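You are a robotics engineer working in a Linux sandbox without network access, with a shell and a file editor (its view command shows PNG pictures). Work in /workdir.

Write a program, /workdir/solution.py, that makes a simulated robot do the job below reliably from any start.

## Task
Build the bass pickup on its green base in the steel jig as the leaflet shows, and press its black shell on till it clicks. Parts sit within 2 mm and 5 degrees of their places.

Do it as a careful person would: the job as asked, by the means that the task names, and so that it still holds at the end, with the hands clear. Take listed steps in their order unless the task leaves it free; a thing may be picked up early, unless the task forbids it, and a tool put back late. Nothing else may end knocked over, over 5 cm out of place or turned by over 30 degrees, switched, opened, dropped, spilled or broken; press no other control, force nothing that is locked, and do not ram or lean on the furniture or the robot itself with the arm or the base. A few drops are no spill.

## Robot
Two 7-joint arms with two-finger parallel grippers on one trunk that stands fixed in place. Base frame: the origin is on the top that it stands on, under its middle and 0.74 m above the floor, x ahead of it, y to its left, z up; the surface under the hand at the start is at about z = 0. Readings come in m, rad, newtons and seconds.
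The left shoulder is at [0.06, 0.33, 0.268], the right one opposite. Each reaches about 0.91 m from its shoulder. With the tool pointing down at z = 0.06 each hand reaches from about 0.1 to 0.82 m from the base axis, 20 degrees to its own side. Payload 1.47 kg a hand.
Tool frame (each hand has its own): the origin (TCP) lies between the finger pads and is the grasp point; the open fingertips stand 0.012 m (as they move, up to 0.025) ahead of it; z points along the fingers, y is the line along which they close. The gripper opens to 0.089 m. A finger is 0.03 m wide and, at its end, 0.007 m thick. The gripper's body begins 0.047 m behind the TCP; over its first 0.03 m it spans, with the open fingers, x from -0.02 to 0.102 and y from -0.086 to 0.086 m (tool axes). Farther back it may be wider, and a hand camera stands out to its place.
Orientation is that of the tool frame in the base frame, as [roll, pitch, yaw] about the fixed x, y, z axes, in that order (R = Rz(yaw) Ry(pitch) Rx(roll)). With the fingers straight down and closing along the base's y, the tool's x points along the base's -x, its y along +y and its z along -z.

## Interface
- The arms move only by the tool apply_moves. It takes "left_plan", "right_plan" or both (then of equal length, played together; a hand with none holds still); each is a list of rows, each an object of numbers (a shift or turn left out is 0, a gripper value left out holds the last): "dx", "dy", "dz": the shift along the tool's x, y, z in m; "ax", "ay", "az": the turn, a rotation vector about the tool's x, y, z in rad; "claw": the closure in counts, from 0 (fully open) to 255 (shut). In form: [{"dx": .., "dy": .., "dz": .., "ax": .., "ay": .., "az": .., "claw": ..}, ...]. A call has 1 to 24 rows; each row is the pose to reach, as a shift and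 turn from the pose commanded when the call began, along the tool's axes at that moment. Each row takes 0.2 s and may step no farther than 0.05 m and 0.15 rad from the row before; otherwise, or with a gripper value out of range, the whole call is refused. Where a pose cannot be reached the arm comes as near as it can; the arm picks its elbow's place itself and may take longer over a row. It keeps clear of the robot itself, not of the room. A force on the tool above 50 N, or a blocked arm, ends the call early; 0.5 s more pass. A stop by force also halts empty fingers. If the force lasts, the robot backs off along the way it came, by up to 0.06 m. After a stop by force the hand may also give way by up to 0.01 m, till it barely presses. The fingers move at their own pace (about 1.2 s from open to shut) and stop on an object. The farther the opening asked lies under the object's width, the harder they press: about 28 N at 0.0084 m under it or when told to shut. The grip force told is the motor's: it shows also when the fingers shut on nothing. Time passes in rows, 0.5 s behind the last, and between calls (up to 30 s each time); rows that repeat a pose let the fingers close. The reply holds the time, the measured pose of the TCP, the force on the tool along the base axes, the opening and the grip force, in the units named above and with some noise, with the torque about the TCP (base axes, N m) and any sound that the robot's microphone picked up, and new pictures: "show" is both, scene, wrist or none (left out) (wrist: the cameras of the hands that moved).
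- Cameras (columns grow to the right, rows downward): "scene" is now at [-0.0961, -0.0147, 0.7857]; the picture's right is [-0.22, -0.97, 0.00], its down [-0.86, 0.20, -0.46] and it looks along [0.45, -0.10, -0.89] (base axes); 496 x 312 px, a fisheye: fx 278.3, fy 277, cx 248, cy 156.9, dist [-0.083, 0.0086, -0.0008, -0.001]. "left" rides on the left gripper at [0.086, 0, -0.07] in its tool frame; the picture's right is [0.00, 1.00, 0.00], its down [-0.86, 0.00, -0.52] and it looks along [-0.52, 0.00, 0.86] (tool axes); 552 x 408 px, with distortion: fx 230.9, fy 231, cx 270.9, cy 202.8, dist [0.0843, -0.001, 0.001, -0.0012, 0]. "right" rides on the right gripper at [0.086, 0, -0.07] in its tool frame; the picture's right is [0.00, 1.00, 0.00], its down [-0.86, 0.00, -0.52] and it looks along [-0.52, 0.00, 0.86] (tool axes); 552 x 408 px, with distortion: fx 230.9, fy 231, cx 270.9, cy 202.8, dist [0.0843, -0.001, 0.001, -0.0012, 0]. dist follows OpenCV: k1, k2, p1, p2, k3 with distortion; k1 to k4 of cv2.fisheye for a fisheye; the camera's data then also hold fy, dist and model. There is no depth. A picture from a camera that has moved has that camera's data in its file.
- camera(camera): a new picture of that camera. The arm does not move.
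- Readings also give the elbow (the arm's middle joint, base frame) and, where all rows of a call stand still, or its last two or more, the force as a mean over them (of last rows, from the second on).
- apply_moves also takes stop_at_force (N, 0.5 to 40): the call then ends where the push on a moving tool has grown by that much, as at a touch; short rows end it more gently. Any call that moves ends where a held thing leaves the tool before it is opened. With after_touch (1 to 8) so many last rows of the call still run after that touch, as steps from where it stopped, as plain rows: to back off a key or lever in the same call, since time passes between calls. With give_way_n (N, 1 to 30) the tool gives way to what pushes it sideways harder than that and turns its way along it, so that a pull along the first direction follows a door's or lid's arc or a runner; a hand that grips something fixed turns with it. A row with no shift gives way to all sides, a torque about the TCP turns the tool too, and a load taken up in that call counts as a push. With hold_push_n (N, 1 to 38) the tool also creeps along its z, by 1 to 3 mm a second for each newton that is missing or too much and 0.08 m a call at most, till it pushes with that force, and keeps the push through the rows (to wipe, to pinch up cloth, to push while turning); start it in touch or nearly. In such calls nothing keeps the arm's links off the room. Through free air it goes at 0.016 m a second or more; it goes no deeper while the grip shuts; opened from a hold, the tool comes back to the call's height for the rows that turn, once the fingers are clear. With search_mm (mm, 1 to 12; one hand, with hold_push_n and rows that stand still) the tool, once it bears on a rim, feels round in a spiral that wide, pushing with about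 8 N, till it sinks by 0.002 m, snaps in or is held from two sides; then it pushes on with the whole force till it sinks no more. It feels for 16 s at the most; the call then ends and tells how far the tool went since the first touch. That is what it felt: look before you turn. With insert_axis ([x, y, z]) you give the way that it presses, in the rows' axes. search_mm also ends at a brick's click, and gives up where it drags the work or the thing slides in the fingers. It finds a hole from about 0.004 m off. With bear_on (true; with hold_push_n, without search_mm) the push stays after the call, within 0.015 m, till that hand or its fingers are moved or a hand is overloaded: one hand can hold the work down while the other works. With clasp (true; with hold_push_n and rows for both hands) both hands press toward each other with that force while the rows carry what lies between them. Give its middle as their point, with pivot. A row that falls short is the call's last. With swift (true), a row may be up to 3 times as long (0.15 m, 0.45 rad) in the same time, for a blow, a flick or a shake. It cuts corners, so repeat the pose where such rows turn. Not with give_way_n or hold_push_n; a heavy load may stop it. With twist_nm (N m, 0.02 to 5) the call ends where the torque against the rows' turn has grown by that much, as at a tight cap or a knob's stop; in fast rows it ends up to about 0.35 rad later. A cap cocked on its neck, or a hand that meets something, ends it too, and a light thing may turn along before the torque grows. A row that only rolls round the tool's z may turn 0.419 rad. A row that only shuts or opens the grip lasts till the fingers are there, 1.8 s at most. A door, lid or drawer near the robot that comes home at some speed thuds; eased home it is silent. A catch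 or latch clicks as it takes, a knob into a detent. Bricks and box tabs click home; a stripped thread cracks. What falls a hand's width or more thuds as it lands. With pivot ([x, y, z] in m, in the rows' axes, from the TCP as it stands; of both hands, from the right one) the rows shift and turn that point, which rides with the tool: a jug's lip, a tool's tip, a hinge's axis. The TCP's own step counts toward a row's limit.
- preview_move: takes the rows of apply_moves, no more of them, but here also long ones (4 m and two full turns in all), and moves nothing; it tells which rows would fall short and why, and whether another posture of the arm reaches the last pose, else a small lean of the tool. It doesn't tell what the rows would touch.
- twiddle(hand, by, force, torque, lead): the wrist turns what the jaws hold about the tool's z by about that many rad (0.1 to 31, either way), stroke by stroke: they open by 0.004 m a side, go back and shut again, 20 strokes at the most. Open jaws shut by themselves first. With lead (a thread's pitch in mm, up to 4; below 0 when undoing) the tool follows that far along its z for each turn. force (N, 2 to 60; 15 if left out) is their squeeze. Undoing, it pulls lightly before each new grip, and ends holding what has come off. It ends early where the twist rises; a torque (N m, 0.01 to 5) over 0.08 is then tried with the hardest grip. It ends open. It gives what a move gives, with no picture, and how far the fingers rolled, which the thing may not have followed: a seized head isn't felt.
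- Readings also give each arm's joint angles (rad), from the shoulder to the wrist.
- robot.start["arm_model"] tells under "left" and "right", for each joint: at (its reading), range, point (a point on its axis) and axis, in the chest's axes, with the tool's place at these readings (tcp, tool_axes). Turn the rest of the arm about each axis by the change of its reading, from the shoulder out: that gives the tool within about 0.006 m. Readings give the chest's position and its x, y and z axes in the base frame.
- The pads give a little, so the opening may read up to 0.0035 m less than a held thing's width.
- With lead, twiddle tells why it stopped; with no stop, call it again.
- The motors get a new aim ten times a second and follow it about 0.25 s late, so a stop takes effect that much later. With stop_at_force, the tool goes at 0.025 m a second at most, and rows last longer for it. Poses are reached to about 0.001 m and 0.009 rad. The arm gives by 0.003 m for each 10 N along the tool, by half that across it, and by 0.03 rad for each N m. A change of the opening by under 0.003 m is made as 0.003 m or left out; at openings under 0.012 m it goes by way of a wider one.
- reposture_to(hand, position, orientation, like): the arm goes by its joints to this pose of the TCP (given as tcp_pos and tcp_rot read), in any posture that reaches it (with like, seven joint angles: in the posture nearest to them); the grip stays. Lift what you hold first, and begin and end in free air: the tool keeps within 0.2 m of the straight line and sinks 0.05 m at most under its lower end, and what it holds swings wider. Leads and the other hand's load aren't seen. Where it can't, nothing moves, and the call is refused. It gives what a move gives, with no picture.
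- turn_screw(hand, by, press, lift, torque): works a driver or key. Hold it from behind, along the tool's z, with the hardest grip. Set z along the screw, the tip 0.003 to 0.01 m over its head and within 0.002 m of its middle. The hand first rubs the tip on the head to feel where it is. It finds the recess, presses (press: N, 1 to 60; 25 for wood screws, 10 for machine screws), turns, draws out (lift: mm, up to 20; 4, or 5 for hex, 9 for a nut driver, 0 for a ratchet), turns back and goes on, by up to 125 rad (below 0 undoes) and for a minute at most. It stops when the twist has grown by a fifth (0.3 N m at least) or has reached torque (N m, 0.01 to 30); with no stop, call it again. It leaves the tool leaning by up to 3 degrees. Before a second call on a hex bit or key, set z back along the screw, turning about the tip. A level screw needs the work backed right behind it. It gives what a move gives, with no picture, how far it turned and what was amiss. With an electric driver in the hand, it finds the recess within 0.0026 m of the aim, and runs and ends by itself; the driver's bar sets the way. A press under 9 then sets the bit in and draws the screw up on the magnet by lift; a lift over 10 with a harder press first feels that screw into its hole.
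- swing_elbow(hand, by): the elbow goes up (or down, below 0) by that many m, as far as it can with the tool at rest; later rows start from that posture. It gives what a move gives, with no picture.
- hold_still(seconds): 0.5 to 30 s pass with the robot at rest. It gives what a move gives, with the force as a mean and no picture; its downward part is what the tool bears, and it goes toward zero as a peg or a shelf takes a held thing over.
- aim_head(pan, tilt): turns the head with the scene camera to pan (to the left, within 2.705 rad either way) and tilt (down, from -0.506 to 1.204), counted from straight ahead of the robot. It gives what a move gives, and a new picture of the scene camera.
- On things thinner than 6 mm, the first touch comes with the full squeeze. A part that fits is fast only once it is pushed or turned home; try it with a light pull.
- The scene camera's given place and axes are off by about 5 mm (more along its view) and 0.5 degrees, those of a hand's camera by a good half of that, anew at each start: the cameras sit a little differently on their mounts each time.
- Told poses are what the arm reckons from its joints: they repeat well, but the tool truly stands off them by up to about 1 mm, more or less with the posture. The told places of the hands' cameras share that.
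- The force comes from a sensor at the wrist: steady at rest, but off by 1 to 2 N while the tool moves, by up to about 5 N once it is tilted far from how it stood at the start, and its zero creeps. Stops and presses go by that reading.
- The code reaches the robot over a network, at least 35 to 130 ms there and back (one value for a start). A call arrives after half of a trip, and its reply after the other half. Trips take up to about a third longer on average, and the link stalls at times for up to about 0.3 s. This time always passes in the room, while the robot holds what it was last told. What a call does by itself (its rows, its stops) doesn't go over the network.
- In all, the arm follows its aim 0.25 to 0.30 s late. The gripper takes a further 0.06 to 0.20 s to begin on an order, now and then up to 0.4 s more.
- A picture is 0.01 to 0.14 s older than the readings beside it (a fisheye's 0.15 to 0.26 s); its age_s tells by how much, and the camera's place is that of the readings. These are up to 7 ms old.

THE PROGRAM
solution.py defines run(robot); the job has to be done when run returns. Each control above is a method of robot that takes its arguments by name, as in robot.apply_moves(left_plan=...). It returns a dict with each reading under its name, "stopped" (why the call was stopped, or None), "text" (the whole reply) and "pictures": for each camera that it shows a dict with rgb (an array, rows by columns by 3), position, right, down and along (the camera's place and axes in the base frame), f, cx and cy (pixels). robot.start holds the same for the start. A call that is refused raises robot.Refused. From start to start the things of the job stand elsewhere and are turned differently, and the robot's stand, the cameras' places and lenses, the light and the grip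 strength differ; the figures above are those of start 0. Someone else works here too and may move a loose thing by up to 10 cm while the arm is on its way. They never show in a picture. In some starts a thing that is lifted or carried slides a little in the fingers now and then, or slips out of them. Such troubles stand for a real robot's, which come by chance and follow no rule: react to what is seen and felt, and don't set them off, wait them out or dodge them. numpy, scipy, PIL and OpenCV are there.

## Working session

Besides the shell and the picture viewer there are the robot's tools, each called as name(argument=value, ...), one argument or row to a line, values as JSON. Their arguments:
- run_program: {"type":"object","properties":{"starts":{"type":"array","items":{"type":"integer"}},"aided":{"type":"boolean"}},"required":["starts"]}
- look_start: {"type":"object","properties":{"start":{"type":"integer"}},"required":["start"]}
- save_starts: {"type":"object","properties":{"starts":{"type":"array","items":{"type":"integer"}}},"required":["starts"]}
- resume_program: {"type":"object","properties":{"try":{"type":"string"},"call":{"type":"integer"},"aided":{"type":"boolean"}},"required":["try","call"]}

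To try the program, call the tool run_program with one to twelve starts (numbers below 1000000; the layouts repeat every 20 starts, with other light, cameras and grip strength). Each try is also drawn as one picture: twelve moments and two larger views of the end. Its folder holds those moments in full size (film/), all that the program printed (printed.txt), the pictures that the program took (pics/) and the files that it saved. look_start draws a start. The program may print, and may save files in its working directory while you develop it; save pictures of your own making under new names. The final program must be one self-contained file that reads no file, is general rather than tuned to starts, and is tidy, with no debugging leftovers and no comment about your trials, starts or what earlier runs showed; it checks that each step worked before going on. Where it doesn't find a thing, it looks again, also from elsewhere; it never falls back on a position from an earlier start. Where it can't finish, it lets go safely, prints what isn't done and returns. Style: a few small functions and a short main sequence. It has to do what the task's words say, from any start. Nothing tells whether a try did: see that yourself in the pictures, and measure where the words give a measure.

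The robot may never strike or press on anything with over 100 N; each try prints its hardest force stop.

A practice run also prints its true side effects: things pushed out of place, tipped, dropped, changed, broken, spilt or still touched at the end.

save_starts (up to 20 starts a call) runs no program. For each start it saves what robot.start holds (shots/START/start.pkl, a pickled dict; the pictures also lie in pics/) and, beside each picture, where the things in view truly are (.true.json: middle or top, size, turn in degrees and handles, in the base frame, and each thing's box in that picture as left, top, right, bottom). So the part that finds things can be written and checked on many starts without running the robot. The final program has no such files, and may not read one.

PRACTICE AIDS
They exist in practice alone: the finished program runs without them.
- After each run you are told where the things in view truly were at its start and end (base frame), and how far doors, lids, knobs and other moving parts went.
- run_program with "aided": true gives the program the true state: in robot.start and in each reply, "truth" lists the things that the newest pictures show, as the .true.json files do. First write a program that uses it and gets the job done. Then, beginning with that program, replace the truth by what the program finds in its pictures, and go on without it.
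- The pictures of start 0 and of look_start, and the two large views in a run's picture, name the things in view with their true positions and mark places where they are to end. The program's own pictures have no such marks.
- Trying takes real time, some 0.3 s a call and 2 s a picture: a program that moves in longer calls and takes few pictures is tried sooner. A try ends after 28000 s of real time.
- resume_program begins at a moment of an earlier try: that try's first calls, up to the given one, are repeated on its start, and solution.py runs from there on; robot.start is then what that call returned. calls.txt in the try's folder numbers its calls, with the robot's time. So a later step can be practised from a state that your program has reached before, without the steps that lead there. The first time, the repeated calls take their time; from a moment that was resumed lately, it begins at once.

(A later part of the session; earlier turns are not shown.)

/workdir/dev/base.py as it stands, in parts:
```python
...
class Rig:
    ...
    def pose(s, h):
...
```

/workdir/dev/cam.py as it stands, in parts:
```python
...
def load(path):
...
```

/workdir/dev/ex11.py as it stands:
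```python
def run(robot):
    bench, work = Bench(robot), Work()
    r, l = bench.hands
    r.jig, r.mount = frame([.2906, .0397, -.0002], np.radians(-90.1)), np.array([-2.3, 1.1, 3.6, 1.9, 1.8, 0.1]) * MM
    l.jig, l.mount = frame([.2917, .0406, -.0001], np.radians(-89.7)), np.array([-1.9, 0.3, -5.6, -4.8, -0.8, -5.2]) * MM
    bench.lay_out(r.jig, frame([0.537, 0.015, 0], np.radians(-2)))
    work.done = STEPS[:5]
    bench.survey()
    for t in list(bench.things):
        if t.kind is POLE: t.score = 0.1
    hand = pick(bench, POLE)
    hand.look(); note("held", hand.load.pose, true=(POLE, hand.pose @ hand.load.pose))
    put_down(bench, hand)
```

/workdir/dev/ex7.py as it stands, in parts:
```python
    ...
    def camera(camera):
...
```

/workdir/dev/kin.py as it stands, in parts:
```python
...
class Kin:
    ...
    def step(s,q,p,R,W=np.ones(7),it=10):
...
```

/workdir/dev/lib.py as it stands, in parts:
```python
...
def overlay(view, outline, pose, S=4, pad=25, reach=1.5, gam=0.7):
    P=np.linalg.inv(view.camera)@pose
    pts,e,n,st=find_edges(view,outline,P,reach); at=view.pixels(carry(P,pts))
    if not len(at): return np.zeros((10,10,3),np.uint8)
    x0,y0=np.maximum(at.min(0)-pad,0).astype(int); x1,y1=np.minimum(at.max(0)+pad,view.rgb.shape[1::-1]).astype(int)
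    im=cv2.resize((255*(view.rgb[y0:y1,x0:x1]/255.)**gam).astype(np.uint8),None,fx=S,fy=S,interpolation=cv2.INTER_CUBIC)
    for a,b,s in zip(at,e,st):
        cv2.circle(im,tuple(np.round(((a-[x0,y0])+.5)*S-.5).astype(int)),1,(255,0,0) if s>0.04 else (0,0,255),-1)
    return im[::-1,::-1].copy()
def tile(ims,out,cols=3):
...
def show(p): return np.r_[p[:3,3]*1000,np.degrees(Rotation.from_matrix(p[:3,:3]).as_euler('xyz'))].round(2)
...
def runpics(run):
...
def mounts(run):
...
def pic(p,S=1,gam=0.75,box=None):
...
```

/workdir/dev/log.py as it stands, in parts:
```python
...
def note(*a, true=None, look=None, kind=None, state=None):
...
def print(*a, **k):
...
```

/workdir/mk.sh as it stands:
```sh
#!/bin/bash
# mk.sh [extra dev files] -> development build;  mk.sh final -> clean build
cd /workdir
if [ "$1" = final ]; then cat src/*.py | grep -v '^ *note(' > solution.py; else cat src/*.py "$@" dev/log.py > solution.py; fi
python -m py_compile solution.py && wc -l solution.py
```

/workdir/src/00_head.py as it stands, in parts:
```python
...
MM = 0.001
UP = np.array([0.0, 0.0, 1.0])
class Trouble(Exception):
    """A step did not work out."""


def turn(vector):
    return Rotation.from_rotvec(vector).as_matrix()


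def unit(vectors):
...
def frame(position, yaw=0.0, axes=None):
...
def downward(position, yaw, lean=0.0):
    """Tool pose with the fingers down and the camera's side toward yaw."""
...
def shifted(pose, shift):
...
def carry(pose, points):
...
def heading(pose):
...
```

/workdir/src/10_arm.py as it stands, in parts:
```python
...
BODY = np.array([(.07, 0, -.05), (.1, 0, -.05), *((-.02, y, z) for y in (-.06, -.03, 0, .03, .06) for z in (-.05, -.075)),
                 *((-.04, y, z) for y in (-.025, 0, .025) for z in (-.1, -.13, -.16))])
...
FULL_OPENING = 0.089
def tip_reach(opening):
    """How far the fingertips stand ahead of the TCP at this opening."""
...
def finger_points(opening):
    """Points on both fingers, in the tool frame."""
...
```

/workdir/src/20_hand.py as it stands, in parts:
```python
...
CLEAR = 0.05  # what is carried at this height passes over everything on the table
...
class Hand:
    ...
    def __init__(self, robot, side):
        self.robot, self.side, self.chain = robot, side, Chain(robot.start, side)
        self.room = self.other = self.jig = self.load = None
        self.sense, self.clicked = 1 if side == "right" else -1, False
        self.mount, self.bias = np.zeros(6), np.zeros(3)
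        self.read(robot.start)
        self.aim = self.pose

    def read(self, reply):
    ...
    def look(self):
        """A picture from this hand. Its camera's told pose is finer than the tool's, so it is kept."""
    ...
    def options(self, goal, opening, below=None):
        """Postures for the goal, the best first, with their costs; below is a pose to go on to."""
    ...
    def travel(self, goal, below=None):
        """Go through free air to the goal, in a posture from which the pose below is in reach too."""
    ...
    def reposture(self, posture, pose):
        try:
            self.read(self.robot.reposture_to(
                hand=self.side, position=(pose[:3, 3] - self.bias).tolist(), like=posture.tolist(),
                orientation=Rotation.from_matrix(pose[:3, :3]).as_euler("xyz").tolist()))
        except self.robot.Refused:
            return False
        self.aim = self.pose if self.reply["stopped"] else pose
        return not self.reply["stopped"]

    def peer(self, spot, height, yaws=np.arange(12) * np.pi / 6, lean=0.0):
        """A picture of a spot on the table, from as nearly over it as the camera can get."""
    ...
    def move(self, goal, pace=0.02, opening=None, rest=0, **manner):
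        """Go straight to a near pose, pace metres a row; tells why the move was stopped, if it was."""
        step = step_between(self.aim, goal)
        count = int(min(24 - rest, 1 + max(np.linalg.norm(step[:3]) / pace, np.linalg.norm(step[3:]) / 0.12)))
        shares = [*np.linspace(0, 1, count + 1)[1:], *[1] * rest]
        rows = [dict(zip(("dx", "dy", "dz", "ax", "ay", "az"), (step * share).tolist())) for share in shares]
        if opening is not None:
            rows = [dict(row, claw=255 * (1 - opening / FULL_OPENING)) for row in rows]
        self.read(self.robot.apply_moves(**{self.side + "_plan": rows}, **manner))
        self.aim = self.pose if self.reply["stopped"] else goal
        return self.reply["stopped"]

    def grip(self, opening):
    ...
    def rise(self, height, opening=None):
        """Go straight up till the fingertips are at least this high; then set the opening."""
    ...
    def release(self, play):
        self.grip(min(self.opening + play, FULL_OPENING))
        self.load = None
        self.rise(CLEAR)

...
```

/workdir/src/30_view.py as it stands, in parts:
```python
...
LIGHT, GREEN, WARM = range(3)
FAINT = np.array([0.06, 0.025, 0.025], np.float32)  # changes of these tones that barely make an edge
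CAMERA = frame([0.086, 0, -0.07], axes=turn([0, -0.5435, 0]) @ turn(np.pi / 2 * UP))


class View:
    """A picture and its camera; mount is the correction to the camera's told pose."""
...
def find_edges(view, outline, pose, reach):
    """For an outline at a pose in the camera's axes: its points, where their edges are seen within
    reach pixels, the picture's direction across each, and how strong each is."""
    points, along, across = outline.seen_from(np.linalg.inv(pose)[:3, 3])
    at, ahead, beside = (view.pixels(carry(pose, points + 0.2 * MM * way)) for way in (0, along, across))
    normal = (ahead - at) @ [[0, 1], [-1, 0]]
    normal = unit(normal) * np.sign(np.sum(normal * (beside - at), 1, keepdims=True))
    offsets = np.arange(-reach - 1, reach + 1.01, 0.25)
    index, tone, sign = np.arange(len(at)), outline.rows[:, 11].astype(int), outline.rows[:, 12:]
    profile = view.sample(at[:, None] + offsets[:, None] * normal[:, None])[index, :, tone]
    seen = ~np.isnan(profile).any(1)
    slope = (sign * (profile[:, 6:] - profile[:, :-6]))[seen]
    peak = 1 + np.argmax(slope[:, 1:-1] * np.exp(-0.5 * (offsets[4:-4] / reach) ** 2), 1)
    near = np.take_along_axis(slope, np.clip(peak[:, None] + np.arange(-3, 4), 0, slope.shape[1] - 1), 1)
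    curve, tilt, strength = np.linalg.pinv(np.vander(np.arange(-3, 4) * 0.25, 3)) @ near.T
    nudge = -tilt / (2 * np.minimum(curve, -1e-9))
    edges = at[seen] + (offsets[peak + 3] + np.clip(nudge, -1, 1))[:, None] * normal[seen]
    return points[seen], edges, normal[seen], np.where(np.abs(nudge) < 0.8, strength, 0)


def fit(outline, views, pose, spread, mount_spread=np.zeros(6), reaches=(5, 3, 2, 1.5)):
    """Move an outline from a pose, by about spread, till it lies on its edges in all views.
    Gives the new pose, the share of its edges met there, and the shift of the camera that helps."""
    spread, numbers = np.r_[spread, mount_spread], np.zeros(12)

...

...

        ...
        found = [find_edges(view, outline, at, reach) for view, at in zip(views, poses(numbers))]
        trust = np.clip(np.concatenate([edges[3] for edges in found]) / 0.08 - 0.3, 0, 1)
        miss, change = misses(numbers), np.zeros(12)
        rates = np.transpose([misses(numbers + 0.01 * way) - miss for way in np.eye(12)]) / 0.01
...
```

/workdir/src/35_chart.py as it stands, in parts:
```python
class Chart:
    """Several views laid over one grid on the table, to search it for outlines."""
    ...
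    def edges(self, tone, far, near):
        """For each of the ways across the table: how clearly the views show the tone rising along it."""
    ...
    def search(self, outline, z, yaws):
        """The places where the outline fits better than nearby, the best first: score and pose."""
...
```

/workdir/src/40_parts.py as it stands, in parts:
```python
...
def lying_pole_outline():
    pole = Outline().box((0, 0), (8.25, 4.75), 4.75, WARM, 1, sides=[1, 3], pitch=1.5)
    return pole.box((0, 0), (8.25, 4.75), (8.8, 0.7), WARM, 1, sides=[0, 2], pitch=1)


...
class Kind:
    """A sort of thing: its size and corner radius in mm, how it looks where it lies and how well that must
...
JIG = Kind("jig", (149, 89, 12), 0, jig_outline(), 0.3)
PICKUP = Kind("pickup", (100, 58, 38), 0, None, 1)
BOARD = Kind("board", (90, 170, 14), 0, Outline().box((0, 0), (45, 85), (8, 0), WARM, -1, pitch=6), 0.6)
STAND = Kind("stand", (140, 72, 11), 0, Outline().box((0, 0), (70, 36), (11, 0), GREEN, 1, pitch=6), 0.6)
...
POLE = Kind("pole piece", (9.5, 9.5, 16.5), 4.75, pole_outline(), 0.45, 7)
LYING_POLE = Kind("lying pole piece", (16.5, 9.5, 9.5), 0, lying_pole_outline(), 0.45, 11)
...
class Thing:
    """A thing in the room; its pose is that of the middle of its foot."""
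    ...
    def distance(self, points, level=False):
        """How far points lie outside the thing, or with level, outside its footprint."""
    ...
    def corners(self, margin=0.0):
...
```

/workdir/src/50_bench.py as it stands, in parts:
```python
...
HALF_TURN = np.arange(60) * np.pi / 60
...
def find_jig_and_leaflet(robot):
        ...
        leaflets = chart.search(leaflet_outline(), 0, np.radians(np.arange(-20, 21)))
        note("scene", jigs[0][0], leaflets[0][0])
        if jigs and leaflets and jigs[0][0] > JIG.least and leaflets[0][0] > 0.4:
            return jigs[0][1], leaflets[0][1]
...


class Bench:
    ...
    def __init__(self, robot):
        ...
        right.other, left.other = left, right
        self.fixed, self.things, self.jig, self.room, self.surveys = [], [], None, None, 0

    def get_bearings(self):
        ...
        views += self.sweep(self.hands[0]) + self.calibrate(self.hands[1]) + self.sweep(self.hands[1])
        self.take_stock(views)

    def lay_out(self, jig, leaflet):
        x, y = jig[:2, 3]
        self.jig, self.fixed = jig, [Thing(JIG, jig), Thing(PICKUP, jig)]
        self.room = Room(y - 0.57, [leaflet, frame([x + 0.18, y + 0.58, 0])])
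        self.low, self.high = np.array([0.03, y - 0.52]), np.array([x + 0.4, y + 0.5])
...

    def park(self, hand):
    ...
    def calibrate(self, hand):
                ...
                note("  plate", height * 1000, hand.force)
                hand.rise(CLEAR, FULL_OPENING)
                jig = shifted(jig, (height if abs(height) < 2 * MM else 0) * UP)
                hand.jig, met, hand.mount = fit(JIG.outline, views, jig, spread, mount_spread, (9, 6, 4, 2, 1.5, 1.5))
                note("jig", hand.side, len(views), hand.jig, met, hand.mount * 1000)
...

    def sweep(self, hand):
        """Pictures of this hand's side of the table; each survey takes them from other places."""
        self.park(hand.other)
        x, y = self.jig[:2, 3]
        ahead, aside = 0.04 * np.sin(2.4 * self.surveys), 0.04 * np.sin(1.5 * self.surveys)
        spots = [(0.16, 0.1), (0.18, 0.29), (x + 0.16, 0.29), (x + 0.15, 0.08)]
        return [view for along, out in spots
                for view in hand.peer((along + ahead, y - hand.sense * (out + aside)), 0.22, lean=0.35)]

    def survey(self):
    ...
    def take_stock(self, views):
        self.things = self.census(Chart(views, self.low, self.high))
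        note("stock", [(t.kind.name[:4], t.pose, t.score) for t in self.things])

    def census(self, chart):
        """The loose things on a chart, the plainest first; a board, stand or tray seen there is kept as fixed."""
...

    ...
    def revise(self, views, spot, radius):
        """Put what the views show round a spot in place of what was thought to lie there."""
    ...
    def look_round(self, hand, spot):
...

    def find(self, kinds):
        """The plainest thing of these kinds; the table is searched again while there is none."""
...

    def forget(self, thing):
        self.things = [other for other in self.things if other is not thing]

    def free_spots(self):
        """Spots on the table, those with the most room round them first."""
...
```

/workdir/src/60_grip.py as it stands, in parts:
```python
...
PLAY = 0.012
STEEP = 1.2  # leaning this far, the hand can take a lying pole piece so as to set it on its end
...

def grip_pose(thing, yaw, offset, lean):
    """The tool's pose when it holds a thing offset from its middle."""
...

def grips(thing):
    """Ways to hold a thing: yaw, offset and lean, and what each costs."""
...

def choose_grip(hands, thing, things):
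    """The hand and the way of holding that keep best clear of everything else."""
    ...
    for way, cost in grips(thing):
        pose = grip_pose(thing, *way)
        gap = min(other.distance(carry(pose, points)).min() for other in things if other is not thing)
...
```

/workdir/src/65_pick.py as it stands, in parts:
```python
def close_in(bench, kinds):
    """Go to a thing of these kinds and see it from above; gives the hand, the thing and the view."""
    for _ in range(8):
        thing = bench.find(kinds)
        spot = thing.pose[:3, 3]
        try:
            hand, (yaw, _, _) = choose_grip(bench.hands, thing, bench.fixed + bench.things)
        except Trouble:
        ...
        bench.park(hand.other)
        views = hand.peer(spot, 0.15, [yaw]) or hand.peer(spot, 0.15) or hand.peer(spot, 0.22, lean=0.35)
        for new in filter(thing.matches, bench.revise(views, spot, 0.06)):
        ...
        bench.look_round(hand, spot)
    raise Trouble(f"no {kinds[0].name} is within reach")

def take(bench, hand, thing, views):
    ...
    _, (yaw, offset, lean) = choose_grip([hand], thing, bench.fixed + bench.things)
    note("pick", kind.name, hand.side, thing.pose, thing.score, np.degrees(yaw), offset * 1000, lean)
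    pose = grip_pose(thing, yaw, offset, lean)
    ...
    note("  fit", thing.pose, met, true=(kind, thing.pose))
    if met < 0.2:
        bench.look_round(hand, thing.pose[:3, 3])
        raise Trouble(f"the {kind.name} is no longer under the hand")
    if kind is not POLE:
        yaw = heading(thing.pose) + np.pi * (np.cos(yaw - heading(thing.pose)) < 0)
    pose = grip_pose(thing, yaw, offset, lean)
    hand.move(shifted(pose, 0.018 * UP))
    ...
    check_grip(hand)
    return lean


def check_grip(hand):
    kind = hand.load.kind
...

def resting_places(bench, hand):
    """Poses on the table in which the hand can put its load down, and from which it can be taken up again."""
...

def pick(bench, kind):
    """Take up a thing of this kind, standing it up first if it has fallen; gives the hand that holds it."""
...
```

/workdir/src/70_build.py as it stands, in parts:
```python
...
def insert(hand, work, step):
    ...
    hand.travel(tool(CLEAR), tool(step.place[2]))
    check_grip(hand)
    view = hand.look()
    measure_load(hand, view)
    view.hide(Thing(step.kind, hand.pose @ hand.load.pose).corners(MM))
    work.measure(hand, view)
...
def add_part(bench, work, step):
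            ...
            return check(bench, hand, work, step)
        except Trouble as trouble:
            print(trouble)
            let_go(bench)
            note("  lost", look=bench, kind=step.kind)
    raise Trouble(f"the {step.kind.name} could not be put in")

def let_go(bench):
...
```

```bash
cd /workdir && python - <<'E'
import re
def sub(path, old, new, count=1):
    s=open(path).read(); assert old in s, (path, old); open(path,'w').write(s.replace(old,new) if count==0 else s.replace(old,new,count))
sub('src/00_head.py','''    """A step did not work out."""
''','''    """A step did not work out."""


class Slip(Exception):
    """The fingers have lost what they held."""
''')
sub('src/20_hand.py','''        self.aim = self.pose if self.reply["stopped"] else pose
        return not self.reply["stopped"]
''','''        return not self.arrive(pose)

    def arrive(self, goal):
        """Take note of where a move ended and that the load is still there; tells if it ended early."""
        self.aim = self.pose if self.reply["stopped"] else goal
        if self.load and abs(self.opening - self.load.kind.size[1]) > 1.5 * MM:
            note("  opening", self.opening * 1000, self.pose, self.reply["stopped"])
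            lost, self.load = self.load, None
            raise Slip(f"the {lost.kind.name} is not in the fingers")
        return bool(self.reply["stopped"])
''')
sub('src/20_hand.py','''        self.aim = self.pose if self.reply["stopped"] else goal
        return self.reply["stopped"]
''','''        return self.arrive(goal)
''')
sub('src/20_hand.py','pace metres a row; tells why the move was stopped, if it was.','pace metres a row; tells if the move was stopped.')
sub('src/20_hand.py','''        self.grip(min(self.opening + play, FULL_OPENING))
        self.load = None
''','''        self.load = None
        self.grip(min(self.opening + play, FULL_OPENING))
''')
s=open('src/50_bench.py').read()
s=s.replace("self.fixed, self.things, self.jig, self.room, self.surveys = [], [], None, None, 0","self.fixed, self.things = [], []\n        self.jig = self.room = self.low = self.high = self.last_loss = None")
s=s.replace('''        self.take_stock(views)
''','''        self.things = self.census(Chart(views, self.low, self.high))
        note("stock", [(t.kind.name[:4], t.pose, t.score) for t in self.things])
''')
s=s.replace('''        self.jig, self.fixed = jig, [Thing(JIG, jig), Thing(PICKUP, jig)]
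''','''        self.jig, self.last_loss, self.fixed = jig, jig[:3, 3], [Thing(JIG, jig), Thing(PICKUP, jig)]
''')
a=s.index("    def sweep(self"); b=s.index("    def census(")
s=s[:a]+'''    def sweep(self, hand):
        """Pictures of this hand's side of the table."""
        x, y = self.jig[:2, 3]
        spots = [(0.16, 0.1), (0.18, 0.29), (x + 0.16, 0.29), (x + 0.15, 0.08)]
        return [view for along, out in spots for view in hand.peer((along, y - hand.sense * out), 0.22, lean=0.35)]

'''+s[b:]
a=s.index("    def find(self"); b=s.index("    def forget(")
s=s[:a]+'''    def tour(self):
        """Look all over the table, from the last loss outward, and then again from other places."""
        for shift in (0, 0.085):
            x, y = np.meshgrid(*(np.arange(low + 0.06 + shift, high, 0.17) for low, high in zip(self.low, self.high)))
            spots = filter(self.on_table, np.c_[x.ravel(), y.ravel(), 0 * x.ravel()])
            for spot in sorted(spots, key=lambda spot: np.linalg.norm(spot - self.last_loss)):
                hand = self.hands[int(spot[1] > 0)]
                self.park(hand.other)
                yield self.look_round(hand, spot)

    def candidates(self, kinds):
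        """Things of these kinds, the plainest first and each twice at most; when none is left, more are sought."""
        tried = []
        for _ in itertools.chain([None], self.tour()):
            while things := [thing for thing in self.things if thing.kind in kinds and sum(map(thing.matches, tried)) < 2]:
                tried.append(max(things, key=lambda thing: thing.score))
                yield tried[-1]

'''+s[b:]
s=s.replace('''        note("scene", jigs[0][0], leaflets[0][0])
''','''        note("scene", [hits[0][0] for hits in (jigs, leaflets) if hits])
''')
s=s.replace('''        hand.rise(CLEAR, FULL_OPENING)
        found = self.revise(hand.peer(spot, 0.22, lean=0.35), spot, 0.13)
''','''        hand.rise(CLEAR, FULL_OPENING)
        found = self.revise(hand.peer(spot, 0.2, lean=0.35), spot, 0.14)
''')
open('src/50_bench.py','w').write(s)
s=open('src/65_pick.py').read()
s=s.replace('''    for _ in range(8):
        thing = bench.find(kinds)
''','''    for thing in bench.candidates(kinds):
''')
s=s.replace('raise Trouble(f"no {kinds[0].name} is within reach")','raise Trouble(f"no {kinds[0].name} was found within reach")')
s=s.replace('''    check_grip(hand)
    hand.move(shifted(hand.aim, (CLEAR - thing.pose[2, 3]) * UP), pace=0.01)
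    check_grip(hand)
''','''    hand.arrive(hand.aim)
    hand.move(shifted(hand.aim, (CLEAR - thing.pose[2, 3]) * UP), pace=0.01)
''')
a=s.index("def check_grip"); b=s.index("def resting_places")
s=s[:a]+s[b:]
open('src/65_pick.py','w').write(s)
s=open('src/70_build.py').read()
s=s.replace("    check_grip(hand)\n","")
s=s.replace('''        except Trouble as trouble:
            print(trouble)
            let_go(bench)
            note("  lost", look=bench, kind=step.kind)
''','''        except (Trouble, Slip) as trouble:
            print(trouble)
            let_go(bench)
            hand = min(bench.hands, key=lambda hand: hand.pose[2, 3])
            bench.last_loss = hand.pose[:3, 3] * [1, 1, 0]
            bench.look_round(hand, bench.last_loss)
            note("  lost", look=bench, kind=step.kind)
''')
open('src/70_build.py','w').write(s)
s=open('dev/ex11.py').read()
s=s.replace('''    bench.survey()
    for t in list(bench.things):
        if t.kind is POLE: t.score = 0.1
''','''    bench.fixed.append(Thing(STAND, frame([0.416, -0.16, 0], np.pi / 2)))
    bench.last_loss = np.array([0.54, -0.275, 0])
    bench.look_round(r, bench.last_loss)
    bench.things = [t for t in bench.things if t.pose[0, 3] > 0.5]
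''')
open('dev/ex11.py','w').write(s)
E
./mk.sh dev/ex11.py
```

```text
1204 solution.py
```

resume_program(
  try="016_start2",
  call=238,
  aided=true,
)

```text
start 2: the program crashed; ended at 409 s after 5 calls; force stops 0; side effects: none; picture: runs/019_start2/film.png
truly, at the start (base frame, m): ferrite bar middle [0.301, 0.276, 0.018], turned -111.0 degrees; keeper bar middle [0.353, 0.256, 0.018], turned -111.0 degrees; keeper bar middle [0.404, 0.237, 0.018], turned -111.0 degrees; pickup coil middle [0.402, -0.282, 0.006], turned 146.0 degrees; pickup coil middle [0.305, -0.161, 0.006], turned 83.0 degrees; pole piece middle [0.372, -0.005, 0.008], turned -86.0 degrees; pole piece middle [0.371, 0.089, 0.008], turned 116.0 degrees; pole piece middle [0.541, -0.275, 0.008], turned -100.0 degrees; pole piece middle [0.263, -0.301, 0.008], turned -121.0 degrees; pole piece middle [0.435, 0.034, 0.008], turned 102.0 degrees; pole piece middle [0.442, 0.084, 0.008], turned -28.0 degrees; pole piece middle [0.32, -0.083, 0.008], turned 132.0 degrees; pickup shell middle [0.164, 0.071, 0.011], turned 38.0 degrees; pole stand middle [0.416, -0.16, 0.006], turned -90.0 degrees; leaflet middle [0.605, 0.015, 0.133], turned -92.0 degrees; pickup base middle [0.291, 0.04, 0.023], turned -90.0 degrees
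truly, at the end (base frame, m): pickup coil middle [0.303, 0.04, 0.028], turned 90.0 degrees; pickup coil middle [0.278, 0.039, 0.028], turned 90.0 degrees; pole piece middle [0.6, -0.237, 0.005], turned -57.0 degrees; pole piece middle [0.435, 0.034, 0.008], turned 102.0 degrees; pole piece middle [0.442, 0.084, 0.008], turned -28.0 degrees; pickup shell middle [0.164, 0.071, 0.011], turned 38.0 degrees; pole stand middle [0.416, -0.16, 0.006], turned -90.0 degrees; leaflet middle [0.605, 0.015, 0.133], turned -92.0 degrees; dome knob middle [0.366, 0.608, 0.053], turned -90.0 degrees; chrome plate middle [0.366, 0.66, 0.035], turned -90.0 degrees; scrap tray middle [0.366, 0.46, 0.014], turned -90.0 degrees; rusty plate middle [0.366, 0.85, 0.019], turned 0.0 degrees; plate rest middle [0.366, 0.85, 0.009], turned -90.0 degrees; pickup base middle [0.291, 0.04, 0.023], turned -90.0 degrees
calls 5 pics 2 cpu 3
Traceback (most recent call last):
  File "solution.py", line 1202, in run
    try: _run(robot)
         ~~~~^^^^^^^
  File "solution.py", line 1135, in run
    hand = pick(bench, POLE)
  File "solution.py", line 976, in pick
    lean = take(bench, hand, thing, views)
  File "solution.py", line 913, in take
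    _, (yaw, offset, lean) = choose_grip([hand], thing, bench.fixed + bench.things)
                             ~~~~~~~~~~~^^^^^^^^^^^^^^^^^^^^^^^^^^^^^^^^^^^^^^^^^^^
  File "solution.py", line 886, in choose_grip
    raise Trouble(f"no hand can get at the {thing.kind.name}")
<run_path>.Trouble: no hand can get at the lying pole piece
```

```bash
cd /workdir && cut -c1-500 runs/019_start2/log.txt
```

```text
3 round ((lyin <600.5 -237.0 0.0|0.0 0.0 27.0> 0.47))
```

```bash
cd /workdir && python - <<'E'
s=open('src/60_grip.py').read()
a=s.index("def grip_pose"); b=s.index("def choose_grip")
s=s[:a]+'''def grip_pose(thing, turned, offset, lean):
    """The tool's pose when it holds a thing, turned from its length and offset from its middle."""
    kind, yaw = thing.kind, heading(thing.pose) + turned
    tool, contact = downward([0, 0, 0], yaw, lean), [-0.008 * np.sign(lean), 0, tip_reach(kind.size[1])]
    spot = carry(frame(thing.pose[:3, 3], yaw), [offset, 0, kind.size[2] - kind.depth + 0.007 * abs(np.sin(lean))])
    return shifted(tool, spot - carry(tool, contact))


def grips(kind):
    """Ways to hold a thing of this kind: turn, offset and lean, and what each costs."""
    turns = [(0, 0), (np.pi, 0)]
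    if kind.small:
        ways = [(0, 0, 0), (.005, 0, .5), (-.005, 0, .5), (.009, 0, 1), (-.009, 0, 1), (.014, 0, 3), (-.014, 0, 3),
                (0, -.3, 3), (0, .3, 3), (0, .6, 5)]
        if kind is POLE:
            turns = [(turned, 0) for turned in np.arange(0, 2 * np.pi, np.pi / 12)]
        else:
            turns += [(turned + askew, 8) for turned, _ in turns for askew in (-0.5, 0.5)]
            ways.append((0, STEEP, -6))
    else:
        ways = [(share * kind.size[0], lean, 5 * abs(share) + 8 * abs(lean))
                for share in (0, .12, -.12, .24, -.24, .35, -.35) for lean in (0, -.25, .25, .5, .7)]
    return [((turned, offset, lean), cost + more) for turned, more in turns for offset, lean, cost in ways]


'''+s[b:]
s=s.replace("grips(thing):","grips(thing.kind):")
open('src/60_grip.py','w').write(s)
s=open('src/65_pick.py').read()
s=s.replace("hand, (yaw, _, _) = choose_grip","hand, (turned, _, _) = choose_grip")
s=s.replace("hand.peer(spot, 0.15, [yaw])","hand.peer(spot, 0.15, [heading(thing.pose) + turned])")
s=s.replace("_, (yaw, offset, lean) = choose_grip","_, way = choose_grip")
s=s.replace("thing.score, np.degrees(yaw), offset * 1000, lean)","thing.score, np.degrees(way[0]), way[1] * 1000, way[2])")
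s=s.replace("grip_pose(thing, yaw, offset, lean)","grip_pose(thing, *way)")
s=s.replace('''    if kind is not POLE:
        yaw = heading(thing.pose) + np.pi * (np.cos(yaw - heading(thing.pose)) < 0)
''','')
s=s.replace("    return lean\n","    return way[2]\n")
open('src/65_pick.py','w').write(s)
s=open('dev/ex11.py').read()
a=s.index("    bench.last_loss")
s=s[:a]+'''    bench.fixed.append(Thing(STAND, frame([0.416, -0.16, 0], np.pi / 2)))
    bench.look_round(r, np.array([0.27, -0.25, 0]))
    for i in range(3):
        bench.things = [t for t in bench.things if t.pose[1, 3] < -0.12]
        hand = pick(bench, POLE)
        hand.look(); note("held", hand.load.pose, true=(POLE, hand.pose @ hand.load.pose))
        hand.travel(downward([0.3, -0.28, 0.05], [-1.5, -0.6, 0.5][i], 0.8))
        hand.release(PLAY)
        bench.last_loss = np.array([0.3, -0.28, 0])
        bench.look_round(hand, bench.last_loss)
        note("  lost", look=bench, kind=POLE)
'''
open('dev/ex11.py','w').write(s)
E
./mk.sh dev/ex11.py
```

```text
1208 solution.py
```

resume_program(
  try="016_start2",
  call=238,
  aided=true,
)

```text
start 2: the program crashed; ended at 468 s after 52 calls; force stops 0; side effects: none; picture: runs/020_start2/film.png
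truly, at the start (base frame, m): ferrite bar middle [0.301, 0.276, 0.018], turned -111.0 degrees; keeper bar middle [0.353, 0.256, 0.018], turned -111.0 degrees; keeper bar middle [0.404, 0.237, 0.018], turned -111.0 degrees; pickup coil middle [0.402, -0.282, 0.006], turned 146.0 degrees; pickup coil middle [0.305, -0.161, 0.006], turned 83.0 degrees; pole piece middle [0.372, -0.005, 0.008], turned -86.0 degrees; pole piece middle [0.371, 0.089, 0.008], turned 116.0 degrees; pole piece middle [0.541, -0.275, 0.008], turned -100.0 degrees; pole piece middle [0.263, -0.301, 0.008], turned -121.0 degrees; pole piece middle [0.435, 0.034, 0.008], turned 102.0 degrees; pole piece middle [0.442, 0.084, 0.008], turned -28.0 degrees; pole piece middle [0.32, -0.083, 0.008], turned 132.0 degrees; pickup shell middle [0.164, 0.071, 0.011], turned 38.0 degrees; pole stand middle [0.416, -0.16, 0.006], turned -90.0 degrees; leaflet middle [0.605, 0.015, 0.133], turned -92.0 degrees; pickup base middle [0.291, 0.04, 0.023], turned -90.0 degrees
truly, at the end (base frame, m): pickup coil middle [0.303, 0.04, 0.028], turned 90.0 degrees; pickup coil middle [0.278, 0.039, 0.028], turned 90.0 degrees; pole piece middle [0.303, -0.31, 0.005], turned -172.0 degrees; pole piece middle [0.32, -0.083, 0.008], turned 132.0 degrees; pickup shell middle [0.164, 0.071, 0.011], turned 38.0 degrees; pole stand middle [0.416, -0.16, 0.006], turned -90.0 degrees; dome knob middle [0.366, 0.608, 0.053], turned -90.0 degrees; chrome plate middle [0.366, 0.66, 0.035], turned -90.0 degrees; pickup base middle [0.291, 0.04, 0.023], turned -90.0 degrees; scrap tray middle [0.366, 0.46, 0.014], turned -90.0 degrees; leaflet middle [0.605, 0.015, 0.133], turned -92.0 degrees; rusty plate middle [0.366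, 0.85, 0.019], turned 0.0 degrees; plate rest middle [0.366, 0.85, 0.009], turned -90.0 degrees
calls 50 pics 12 cpu 17
Traceback (most recent call last):
  File "solution.py", line 1206, in run
    try: _run(robot)
         ~~~~^^^^^^^
  File "solution.py", line 1135, in run
    hand = pick(bench, POLE)
  File "solution.py", line 975, in pick
    lean = take(bench, hand, thing, views)
  File "solution.py", line 926, in take
    raise Trouble(f"the {kind.name} is no longer under the hand")
<run_path>.Trouble: the lying pole piece is no longer under the hand
```

```bash
cd /workdir && cut -c1-260 runs/020_start2/log.txt
```

```text
4 round ((pole <261.5 -300.5 0.0|0.0 0.0 0.0> 0.87))
6 pick pole piece right <262.5 -301.0 0.0|0.0 0.0 0.0> 0.79 15.00 0 -0.30
9   fit <263.0 -300.9 0.0|-0.0 0.0 -0.0> 0.54 TRUE [0.0 -0.1 -0.0] yaw 59 tilt 0
12   down [-0.2 -0.2 -0.3] [0.5 0.0 -0.7] False
15 held <11.7 0.0 35.7|-180.0 17.3 0.0> TRUE [-0.1 -0.2 -0.3] yaw 44 tilt 0
26 round ((lyin <300.5 -309.5 0.0|0.0 0.0 93.0> 0.62))
29   lost [([0.6, -0.237, 0.005], -0.002, -57.0, 90), ([0.303, -0.31, 0.005], -0.002, -172.0, 90)]
31 pick lying pole piece right <301.5 -308.5 0.0|0.0 0.0 93.0> 0.65 180.00 0 1.20
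35   fit <302.5 -309.7 -0.0|0.0 -0.0 93.4> 0.03 TRUE [-0.3 -0.5 -2.0] yaw -85 tilt 90
50 round ((lyin <301.5 -309.2 0.0|0.0 0.0 93.0> 0.65))
```

```bash
cd /workdir/dev && cat > t14.py <<'E'
from lib import *
P=runpics('020'); M=mounts('016_start2'); print(sorted(P))
pose=frame([.3025,-.3097,0],np.radians(93.4)); ims=[]
for k,o in ((26,.089),(31,.089),(35,.0215)):
    v=View(P[k],M['right'],o); print(k,fit(LYING_POLE.outline,[v],pose,np.array([.003,.003,.00005,.002,.002,.05])/4,reaches=(2,))[1])
    ims.append(overlay(v,LYING_POLE.outline,pose,S=5,pad=30))
ims.append(pic(P[35],0.8))
tile(ims,'/workdir/tmp/a.png',2)
E
python t14.py
```

```text
[4, 6, 9, 12, 15, 26, 27, 28, 29, 31, 35, 50]
26 0.19690013804232573
31 0.2876039641916304
35 0.03446902033212342
```

View /workdir/tmp/a.png

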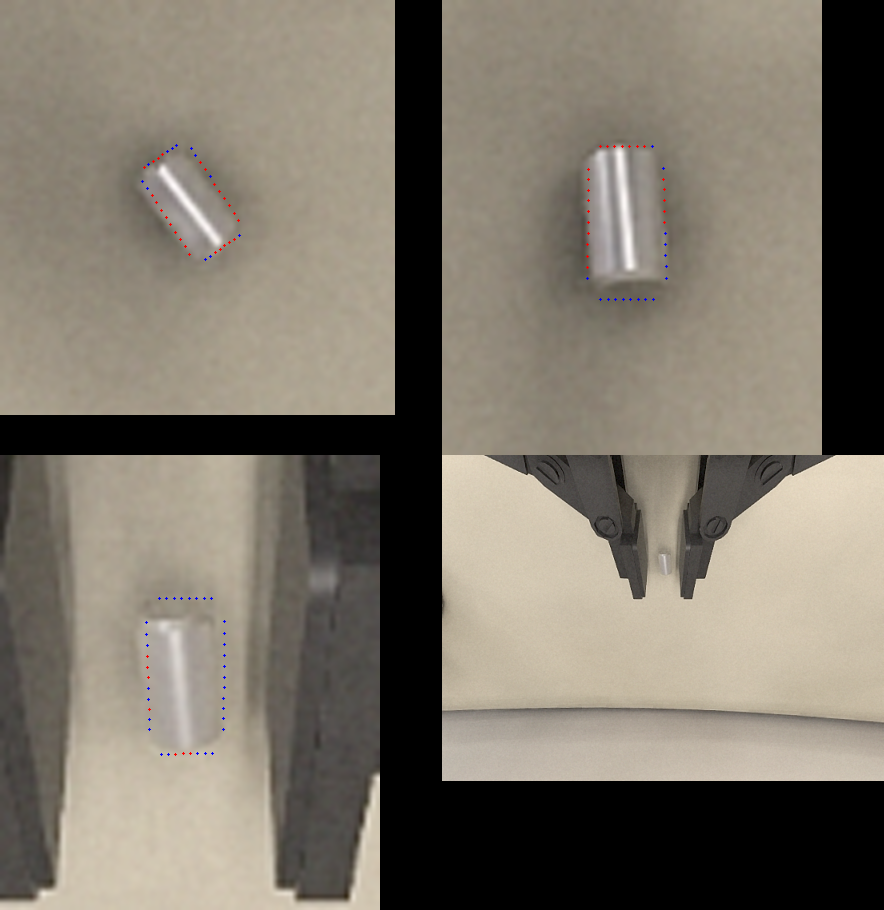

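```bash
cd /workdir && sed -i 's/(8.25, 4.75), (8.8, 0.7), WARM/(8.25, 4.75), 8.8, WARM/' src/40_parts.py && python - <<'E'
s=open('/workdir/src/30_view.py').read()
s=s.replace("""and how strong each is.""","""and how far each can be trusted.""")
s=s.replace("""    return points[seen], edges, normal[seen], np.where(np.abs(nudge) < 0.8, strength, 0)
""","""    return points[seen], edges, normal[seen], np.clip(strength / PLAIN[tone[seen]] - 0.3, 0, 1) * (np.abs(nudge) < 0.8)
""")
s=s.replace("""        trust = np.clip(np.concatenate([edges[3] for edges in found]) / 0.08 - 0.3, 0, 1)
""","""        trust = np.concatenate([edges[3] for edges in found])
""")
s=s.replace("""that barely make an edge
""","""that barely make an edge
PLAIN = np.array([0.08, 0.08, 0.045])  # and those that make a plain one
""")
open('/workdir/src/30_view.py','w').write(s)
E
cd dev && sed -i 's/if s>0.04 else/if s>0.2 else/' lib.py && cat > t15.py <<'E'
from lib import *
import lib,re
sp=np.array([.003,.003,.001,.002,.002,.0001])
for w in (0.08,0.045):
    lib.PLAIN[2]=w
    for run in ('014','016_start1','016_start2','016_start3'):
        P=runpics(run); M=mounts(run); pos=[];neg=[];err=[]
        L=open(glob.glob('/workdir/runs/%s*'%run)[0]+'/log.txt').read().split('\n')
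        for a,b in zip(L,L[1:]):
            if 'pick pole' in a and ' fit ' in b and len(pos)<6:
                k=int(b.split()[0]); k0=int(a.split()[0]); x=np.array(re.findall(r'<(.*?)\|',a)[0].split(),float)/1000
                if x[1]>0.45: continue
                vs=[View(P[k0],M[P[k0]['cam']],.089),View(P[k],M[P[k]['cam']],.0215)]
                for d,out in ((0,pos),(1,neg)):
                    p0=shifted(frame(x),d*0.025*unit(np.r_[vs[1].camera[:2,3]-x[:2],0]))
                    p,m,_=fit(POLE.outline,vs,p0,sp); out.append(min(m,fit(POLE.outline,vs[-1:],p,sp/4,reaches=(2,))[1]))
        print(w,run,np.round(pos,2),np.round(neg,2))
    P=runpics('020'); M=mounts('016_start2'); sp2=np.array([.003,.003,.00005,.002,.002,.05])
    vs=[View(P[k],M['right'],o) for k,o in ((31,.089),(35,.0215))]
    p,m,_=fit(LYING_POLE.outline,vs,frame([.3015,-.3085,0],np.radians(93)),sp2); print(show(p),m,fit(LYING_POLE.outline,vs[-1:],p,sp2/4,reaches=(2,))[1])
    for v in vs+[View(P[26],M['right'],.089)]:
        s,p=Chart([v],(.27,-.34),(.33,-.28)).search(LYING_POLE.outline,0,HALF_TURN)[0]; print(round(float(s),2),show(p))
E
python t15.py
```

```text
0.08 014 [0.56 0.45 0.58 0.38 0.44 0.5 ] [0. 0. 0. 0. 0. 0.]
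0.08 016_start1 [0.53 0.58 0.49 0.47 0.51 0.41] [0. 0. 0. 0. 0. 0.]
0.08 016_start2 [0.58 0.56 0.44 0.5  0.43 0.5 ] [0. 0. 0. 0. 0. 0.]
0.08 016_start3 [0.37 0.47 0.56 0.46 0.44 0.49] [0. 0. 0. 0. 0. 0.]
[ 302.49 -309.58   -0.      0.      0.     93.41] 0.21876313415423676 0.10062553418664859
0.66 [ 301.5 -308.5    0.     0.     0.    93. ]
0.55 [ 301.5 -310.     0.     0.     0.    93. ]
0.64 [ 301.5 -310.     0.     0.     0.    93. ]
0.045 014 [0.73 0.66 0.7  0.66 0.74 0.5 ] [0.   0.   0.01 0.   0.   0.  ]
0.045 016_start1 [0.82 0.75 0.77 0.77 0.75 0.81] [0. 0. 0. 0. 0. 0.]
0.045 016_start2 [0.83 0.71 0.83 0.86 0.82 0.89] [0.02 0.04 0.   0.   0.   0.  ]
0.045 016_start3 [0.61 0.84 0.75 0.75 0.69 0.69] [0.01 0.01 0.   0.   0.03 0.  ]
[ 302.55 -309.54   -0.     -0.      0.     93.8 ] 0.42741828721501113 0.25511974021439704
0.66 [ 301.5 -308.5    0.     0.     0.    93. ]
0.55 [ 301.5 -310.     0.     0.     0.    93. ]
0.64 [ 301.5 -310.     0.     0.     0.    93. ]
```

```bash
cd /workdir && sed -i 's/    if met < 0.2:/    if met < 0.15:/' src/65_pick.py && ./mk.sh dev/ex11.py; cat > dev/last.sh <<'E'
#!/bin/bash
ls -d /workdir/runs/* | tail -1
E
chmod +x dev/last.sh
```

```text
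1209 solution.py
```

resume_program(
  try="016_start2",
  call=238,
  aided=true,
)

```text
start 2: the program crashed; ended at 504 s after 60 calls; force stops 0; side effects: bp pole4 is still touched; picture: runs/021_start2/film.png
truly, at the start (base frame, m): ferrite bar middle [0.301, 0.276, 0.018], turned -111.0 degrees; keeper bar middle [0.353, 0.256, 0.018], turned -111.0 degrees; keeper bar middle [0.404, 0.237, 0.018], turned -111.0 degrees; pickup coil middle [0.402, -0.282, 0.006], turned 146.0 degrees; pickup coil middle [0.305, -0.161, 0.006], turned 83.0 degrees; pole piece middle [0.372, -0.005, 0.008], turned -86.0 degrees; pole piece middle [0.371, 0.089, 0.008], turned 116.0 degrees; pole piece middle [0.541, -0.275, 0.008], turned -100.0 degrees; pole piece middle [0.263, -0.301, 0.008], turned -121.0 degrees; pole piece middle [0.435, 0.034, 0.008], turned 102.0 degrees; pole piece middle [0.442, 0.084, 0.008], turned -28.0 degrees; pole piece middle [0.32, -0.083, 0.008], turned 132.0 degrees; pickup shell middle [0.164, 0.071, 0.011], turned 38.0 degrees; pole stand middle [0.416, -0.16, 0.006], turned -90.0 degrees; leaflet middle [0.605, 0.015, 0.133], turned -92.0 degrees; pickup base middle [0.291, 0.04, 0.023], turned -90.0 degrees
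truly, at the end (base frame, m): keeper bar middle [0.278, 0.04, 0.018], turned 90.0 degrees; pickup coil middle [0.303, 0.04, 0.028], turned 90.0 degrees; pickup coil middle [0.278, 0.039, 0.028], turned 90.0 degrees; pole piece middle [0.278, 0.068, 0.03], turned -45.0 degrees; pole piece middle [0.371, 0.089, 0.008], turned 116.0 degrees; pole piece middle [0.336, 0.265, 0.077], turned -132.0 degrees; pickup shell middle [0.164, 0.071, 0.011], turned 38.0 degrees; ribbed board middle [0.353, 0.256, 0.007], turned -111.0 degrees; scrap tray middle [0.366, 0.46, 0.014], turned -90.0 degrees; pickup base middle [0.291, 0.04, 0.023], turned -90.0 degrees; dome knob middle [0.366, 0.608, 0.053], turned -90.0 degrees; chrome plate middle [0.366, 0.66, 0.035], turned -90.0 degrees; leaflet middle [0.605, 0.015, 0.133], turned -92.0 degrees; rusty plate middle [0.366, 0.85, 0.019], turned 0.0 degrees; plate rest middle [0.366, 0.85, 0.009], turned -90.0 degrees
calls 58 pics 12 cpu 16
Traceback (most recent call last):
  File "solution.py", line 1207, in run
    try: _run(robot)
         ~~~~^^^^^^^
  File "solution.py", line 1136, in run
    hand = pick(bench, POLE)
  File "solution.py", line 981, in pick
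    put_down(bench, hand)
    ~~~~~~~~^^^^^^^^^^^^^
  File "solution.py", line 969, in put_down
    raise Trouble(f"there is no room to put the {hand.load.kind.name} down")
<run_path>.Trouble: there is no room to put the pole piece down
```

```bash
cd /workdir && cut -c1-220 $(dev/last.sh)/log.txt
```

```text
4 round ((pole <261.5 -300.5 0.0|0.0 0.0 0.0> 0.87))
6 pick pole piece right <262.5 -301.0 0.0|0.0 0.0 0.0> 0.79 15.00 0 -0.30
9   fit <263.1 -300.9 0.2|-0.0 0.0 -0.0> 0.87 TRUE [-0.1 -0.1 -0.2] yaw 59 tilt 0
12   down [-0.1 0.1 -0.1] [0.5 0.1 -0.8] False
15 held <11.4 0.0 36.2|180.0 17.1 -0.0> TRUE [-0.1 -0.3 -0.6] yaw 44 tilt 0
27 round ((lyin <300.5 -302.0 0.0|0.0 0.0 102.0> 0.63))
30   lost [([0.6, -0.237, 0.005], -0.002, -57.0, 90), ([0.301, -0.302, 0.005], -0.002, -170.0, 90)]
32 pick lying pole piece right <300.0 -302.5 0.0|0.0 0.0 93.0> 0.64 180.00 0 1.20
36   fit <300.6 -302.5 -0.0|-0.0 0.0 92.7> 0.30 TRUE [0.5 -0.4 -2.0] yaw -83 tilt 90
39   down [0.1 0.5 1.9] [1.3 0.2 0.1] True
45   put <335.0 264.7 0.0|0.0 0.0 -87.2> [0.7 0.0 13.4] [0.2 -0.2 0.0] 9.40
48   put <335.0 264.7 0.0|0.0 0.0 -42.2> [0.2 -0.5 13.4] [0.5 0.1 0.4] 9.40
53   put <335.0 264.7 0.0|0.0 0.0 -132.2> [0.0 0.1 13.2] [0.1 -0.2 0.6] 9.40
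57   put <335.0 264.7 0.0|0.0 0.0 2.8> [-0.1 -0.1 13.4] [0.6 0.1 -0.2] 9.40
```

```bash
cd /workdir && python - <<'E'
s=open('src/50_bench.py').read()
a=s.index("    def free_spots")
s=s[:a]+'''    def free_spots(self, near):
        """Spots on the table with room round them, the near ones first."""
        x, y = np.meshgrid(np.arange(0.16, 0.5, 0.025), self.jig[1, 3] + np.arange(-0.35, 0.3, 0.025))
        spots = np.c_[x.ravel(), y.ravel(), 0 * x.ravel()]
        gaps = [thing.distance(spots, level=True) for thing in self.fixed + self.things]
        gaps += [np.linalg.norm((spots - hand.chain.shoulder)[:, :2], axis=1) - 0.14 for hand in self.hands]
        room = np.minimum(np.min(gaps + [self.room.distance(spots) - 0.04], 0), 0.09)
        return spots[np.argsort(0.1 * np.linalg.norm(spots - near, axis=1) - room)]


'''
open('src/50_bench.py','w').write(s)
s=open('src/65_pick.py').read()
a=s.index("def resting_places"); b=s.index("def pick(")
s=s[:a]+'''def resting_place(bench, hand):
    """The load as it would lie on a free part of the table, fit to be taken up again, and the tool's pose for that."""
    points, things = np.r_[finger_points(hand.opening + PLAY), BODY], bench.fixed + bench.things
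    yaws = heading(hand.pose) + np.radians([0, 45, -45, 90, -90, 135, -135, 180])
    for spot, yaw in itertools.product(bench.free_spots(hand.pose[:3, 3])[:80:4], yaws):
        rest = Thing(hand.load.kind, frame(spot, yaw))
        pose = rest.pose @ np.linalg.inv(hand.load.pose)
        costs = hand.options(shifted(pose, CLEAR * UP), hand.opening, pose)[1]
        taken = np.r_[carry(pose, points), rest.corners()]
        if len(costs) and costs[0] < 3 and min(thing.distance(taken).min() for thing in things) > 0.01:
            with contextlib.suppress(Trouble):
                if rest.kind is not LYING_POLE or choose_grip([hand], rest, things)[1][2] == STEEP:
                    return rest, pose
    raise Trouble(f"there is no room to put the {hand.load.kind.name} down")


def put_down(bench, hand):
    """Set the held thing on a free part of the table."""
    for _ in range(4):
        rest, pose = resting_place(bench, hand)
        with contextlib.suppress(Trouble):
            hand.travel(shifted(pose, CLEAR * UP), pose)
            hand.move(shifted(pose, -5 * MM * UP), pace=2.5 * MM, stop_at_force=3)
            note("  put", rest.pose, (hand.pose - pose)[:3, 3] * 1000, hand.force, hand.opening * 1000)
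            if (hand.pose - pose)[2, 3] < 7 * MM:
                hand.release(PLAY)
                return bench.things.append(rest)
            hand.move(shifted(pose, CLEAR * UP))
        bench.fixed.append(Thing(OBSTACLE, rest.pose))
    raise Trouble(f"the {hand.load.kind.name} could not be put down")


'''+s[b:]
open('src/65_pick.py','w').write(s)
s=open('src/40_parts.py').read()
s=s.replace('''BOARD = Kind(''','''OBSTACLE = Kind("obstacle", (30, 30, 15), 0, None, 1)
BOARD = Kind(''')
open('src/40_parts.py','w').write(s)
E
./mk.sh dev/ex11.py
```

```text
1215 solution.py
```

resume_program(
  try="016_start2",
  call=238,
  aided=true,
)

```text
start 2: the program crashed; ended at 487 s after 57 calls; force stops 0; side effects: bp pole4 is still touched; picture: runs/022_start2/film.png
truly, at the start (base frame, m): ferrite bar middle [0.301, 0.276, 0.018], turned -111.0 degrees; keeper bar middle [0.353, 0.256, 0.018], turned -111.0 degrees; keeper bar middle [0.404, 0.237, 0.018], turned -111.0 degrees; pickup coil middle [0.402, -0.282, 0.006], turned 146.0 degrees; pickup coil middle [0.305, -0.161, 0.006], turned 83.0 degrees; pole piece middle [0.372, -0.005, 0.008], turned -86.0 degrees; pole piece middle [0.371, 0.089, 0.008], turned 116.0 degrees; pole piece middle [0.541, -0.275, 0.008], turned -100.0 degrees; pole piece middle [0.263, -0.301, 0.008], turned -121.0 degrees; pole piece middle [0.435, 0.034, 0.008], turned 102.0 degrees; pole piece middle [0.442, 0.084, 0.008], turned -28.0 degrees; pole piece middle [0.32, -0.083, 0.008], turned 132.0 degrees; pickup shell middle [0.164, 0.071, 0.011], turned 38.0 degrees; pole stand middle [0.416, -0.16, 0.006], turned -90.0 degrees; leaflet middle [0.605, 0.015, 0.133], turned -92.0 degrees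; pickup base middle [0.291, 0.04, 0.023], turned -90.0 degrees
truly, at the end (base frame, m): pickup coil middle [0.303, 0.04, 0.028], turned 90.0 degrees; pickup coil middle [0.278, 0.039, 0.028], turned 90.0 degrees; pole piece middle [0.31, -0.31, 0.058], turned 150.0 degrees; pole piece middle [0.32, -0.083, 0.008], turned 132.0 degrees; pickup shell middle [0.164, 0.071, 0.011], turned 38.0 degrees; pole stand middle [0.416, -0.16, 0.006], turned -90.0 degrees; dome knob middle [0.366, 0.608, 0.053], turned -90.0 degrees; chrome plate middle [0.366, 0.66, 0.035], turned -90.0 degrees; pickup base middle [0.291, 0.04, 0.023], turned -90.0 degrees; scrap tray middle [0.366, 0.46, 0.014], turned -90.0 degrees; rusty plate middle [0.366, 0.85, 0.019], turned 0.0 degrees; plate rest middle [0.366, 0.85, 0.009], turned -90.0 degrees; leaflet middle [0.605, 0.015, 0.133], turned -92.0 degrees
calls 55 pics 16 cpu 22
Traceback (most recent call last):
  File "solution.py", line 1213, in run
    try: _run(robot)
         ~~~~^^^^^^^
  File "solution.py", line 1144, in run
    hand.travel(downward([0.3, -0.28, 0.05], [-1.5, -0.6, 0.5][i], 0.8))
    ~~~~~~~~~~~^^^^^^^^^^^^^^^^^^^^^^^^^^^^^^^^^^^^^^^^^^^^^^^^^^^^^^^^^
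  File "solution.py", line 295, in travel
    raise Trouble(f"the {self.side} hand has no free way to {goal[:3, 3].round(3)}")
<run_path>.Trouble: the right hand has no free way to [ 0.3  -0.28  0.05]
```

```bash
cd /workdir && cut -c1-220 $(dev/last.sh)/log.txt
```

```text
4 round ((pole <261.5 -300.5 0.0|0.0 0.0 0.0> 0.87))
6 pick pole piece right <262.5 -301.0 0.0|0.0 0.0 0.0> 0.78 15.00 0 -0.30
9   fit <263.2 -300.8 0.2|-0.0 0.0 -0.0> 0.95 TRUE [-0.2 -0.2 -0.2] yaw 59 tilt 0
12   down [0.1 -0.4 -0.1] [0.9 0.1 -0.5] False
15 held <11.7 0.0 35.9|-180.0 17.4 0.0> TRUE [-0.8 -0.1 -0.4] yaw 44 tilt 0
26 round ((lyin <300.5 -306.5 0.0|0.0 0.0 87.0> 0.67))
29   lost [([0.6, -0.237, 0.005], -0.002, -57.0, 90), ([0.301, -0.307, 0.005], -0.002, 171.0, 90)]
31 pick lying pole piece right <300.0 -305.5 0.0|0.0 0.0 87.0> 0.69 180.00 0 1.20
34   fit <301.4 -306.7 -0.0|0.0 -0.0 86.9> 0.37 TRUE [-0.3 0.3 -2.0] yaw 84 tilt 90
37   down [-0.1 0.4 2.1] [1.7 0.5 -0.2] True
42   put <310.0 -310.3 0.0|0.0 0.0 -92.9> [0.6 -0.3 0.7] [0.3 -0.3 0.5] 9.70
46 pick pole piece right <309.5 -310.8 0.0|0.0 0.0 0.0> 0.81 345.00 0 0
49   fit <310.1 -310.6 -0.1|-0.0 0.0 -0.0> 0.97 TRUE [-0.1 0.6 0.1] yaw -30 tilt 0
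52   down [0.5 -0.4 0.4] [0.3 0.2 0.0] False
55 held <-0.3 0.0 34.9|179.9 0.0 0.0> TRUE [0.0 0.8 0.5] yaw -15 tilt 0
```

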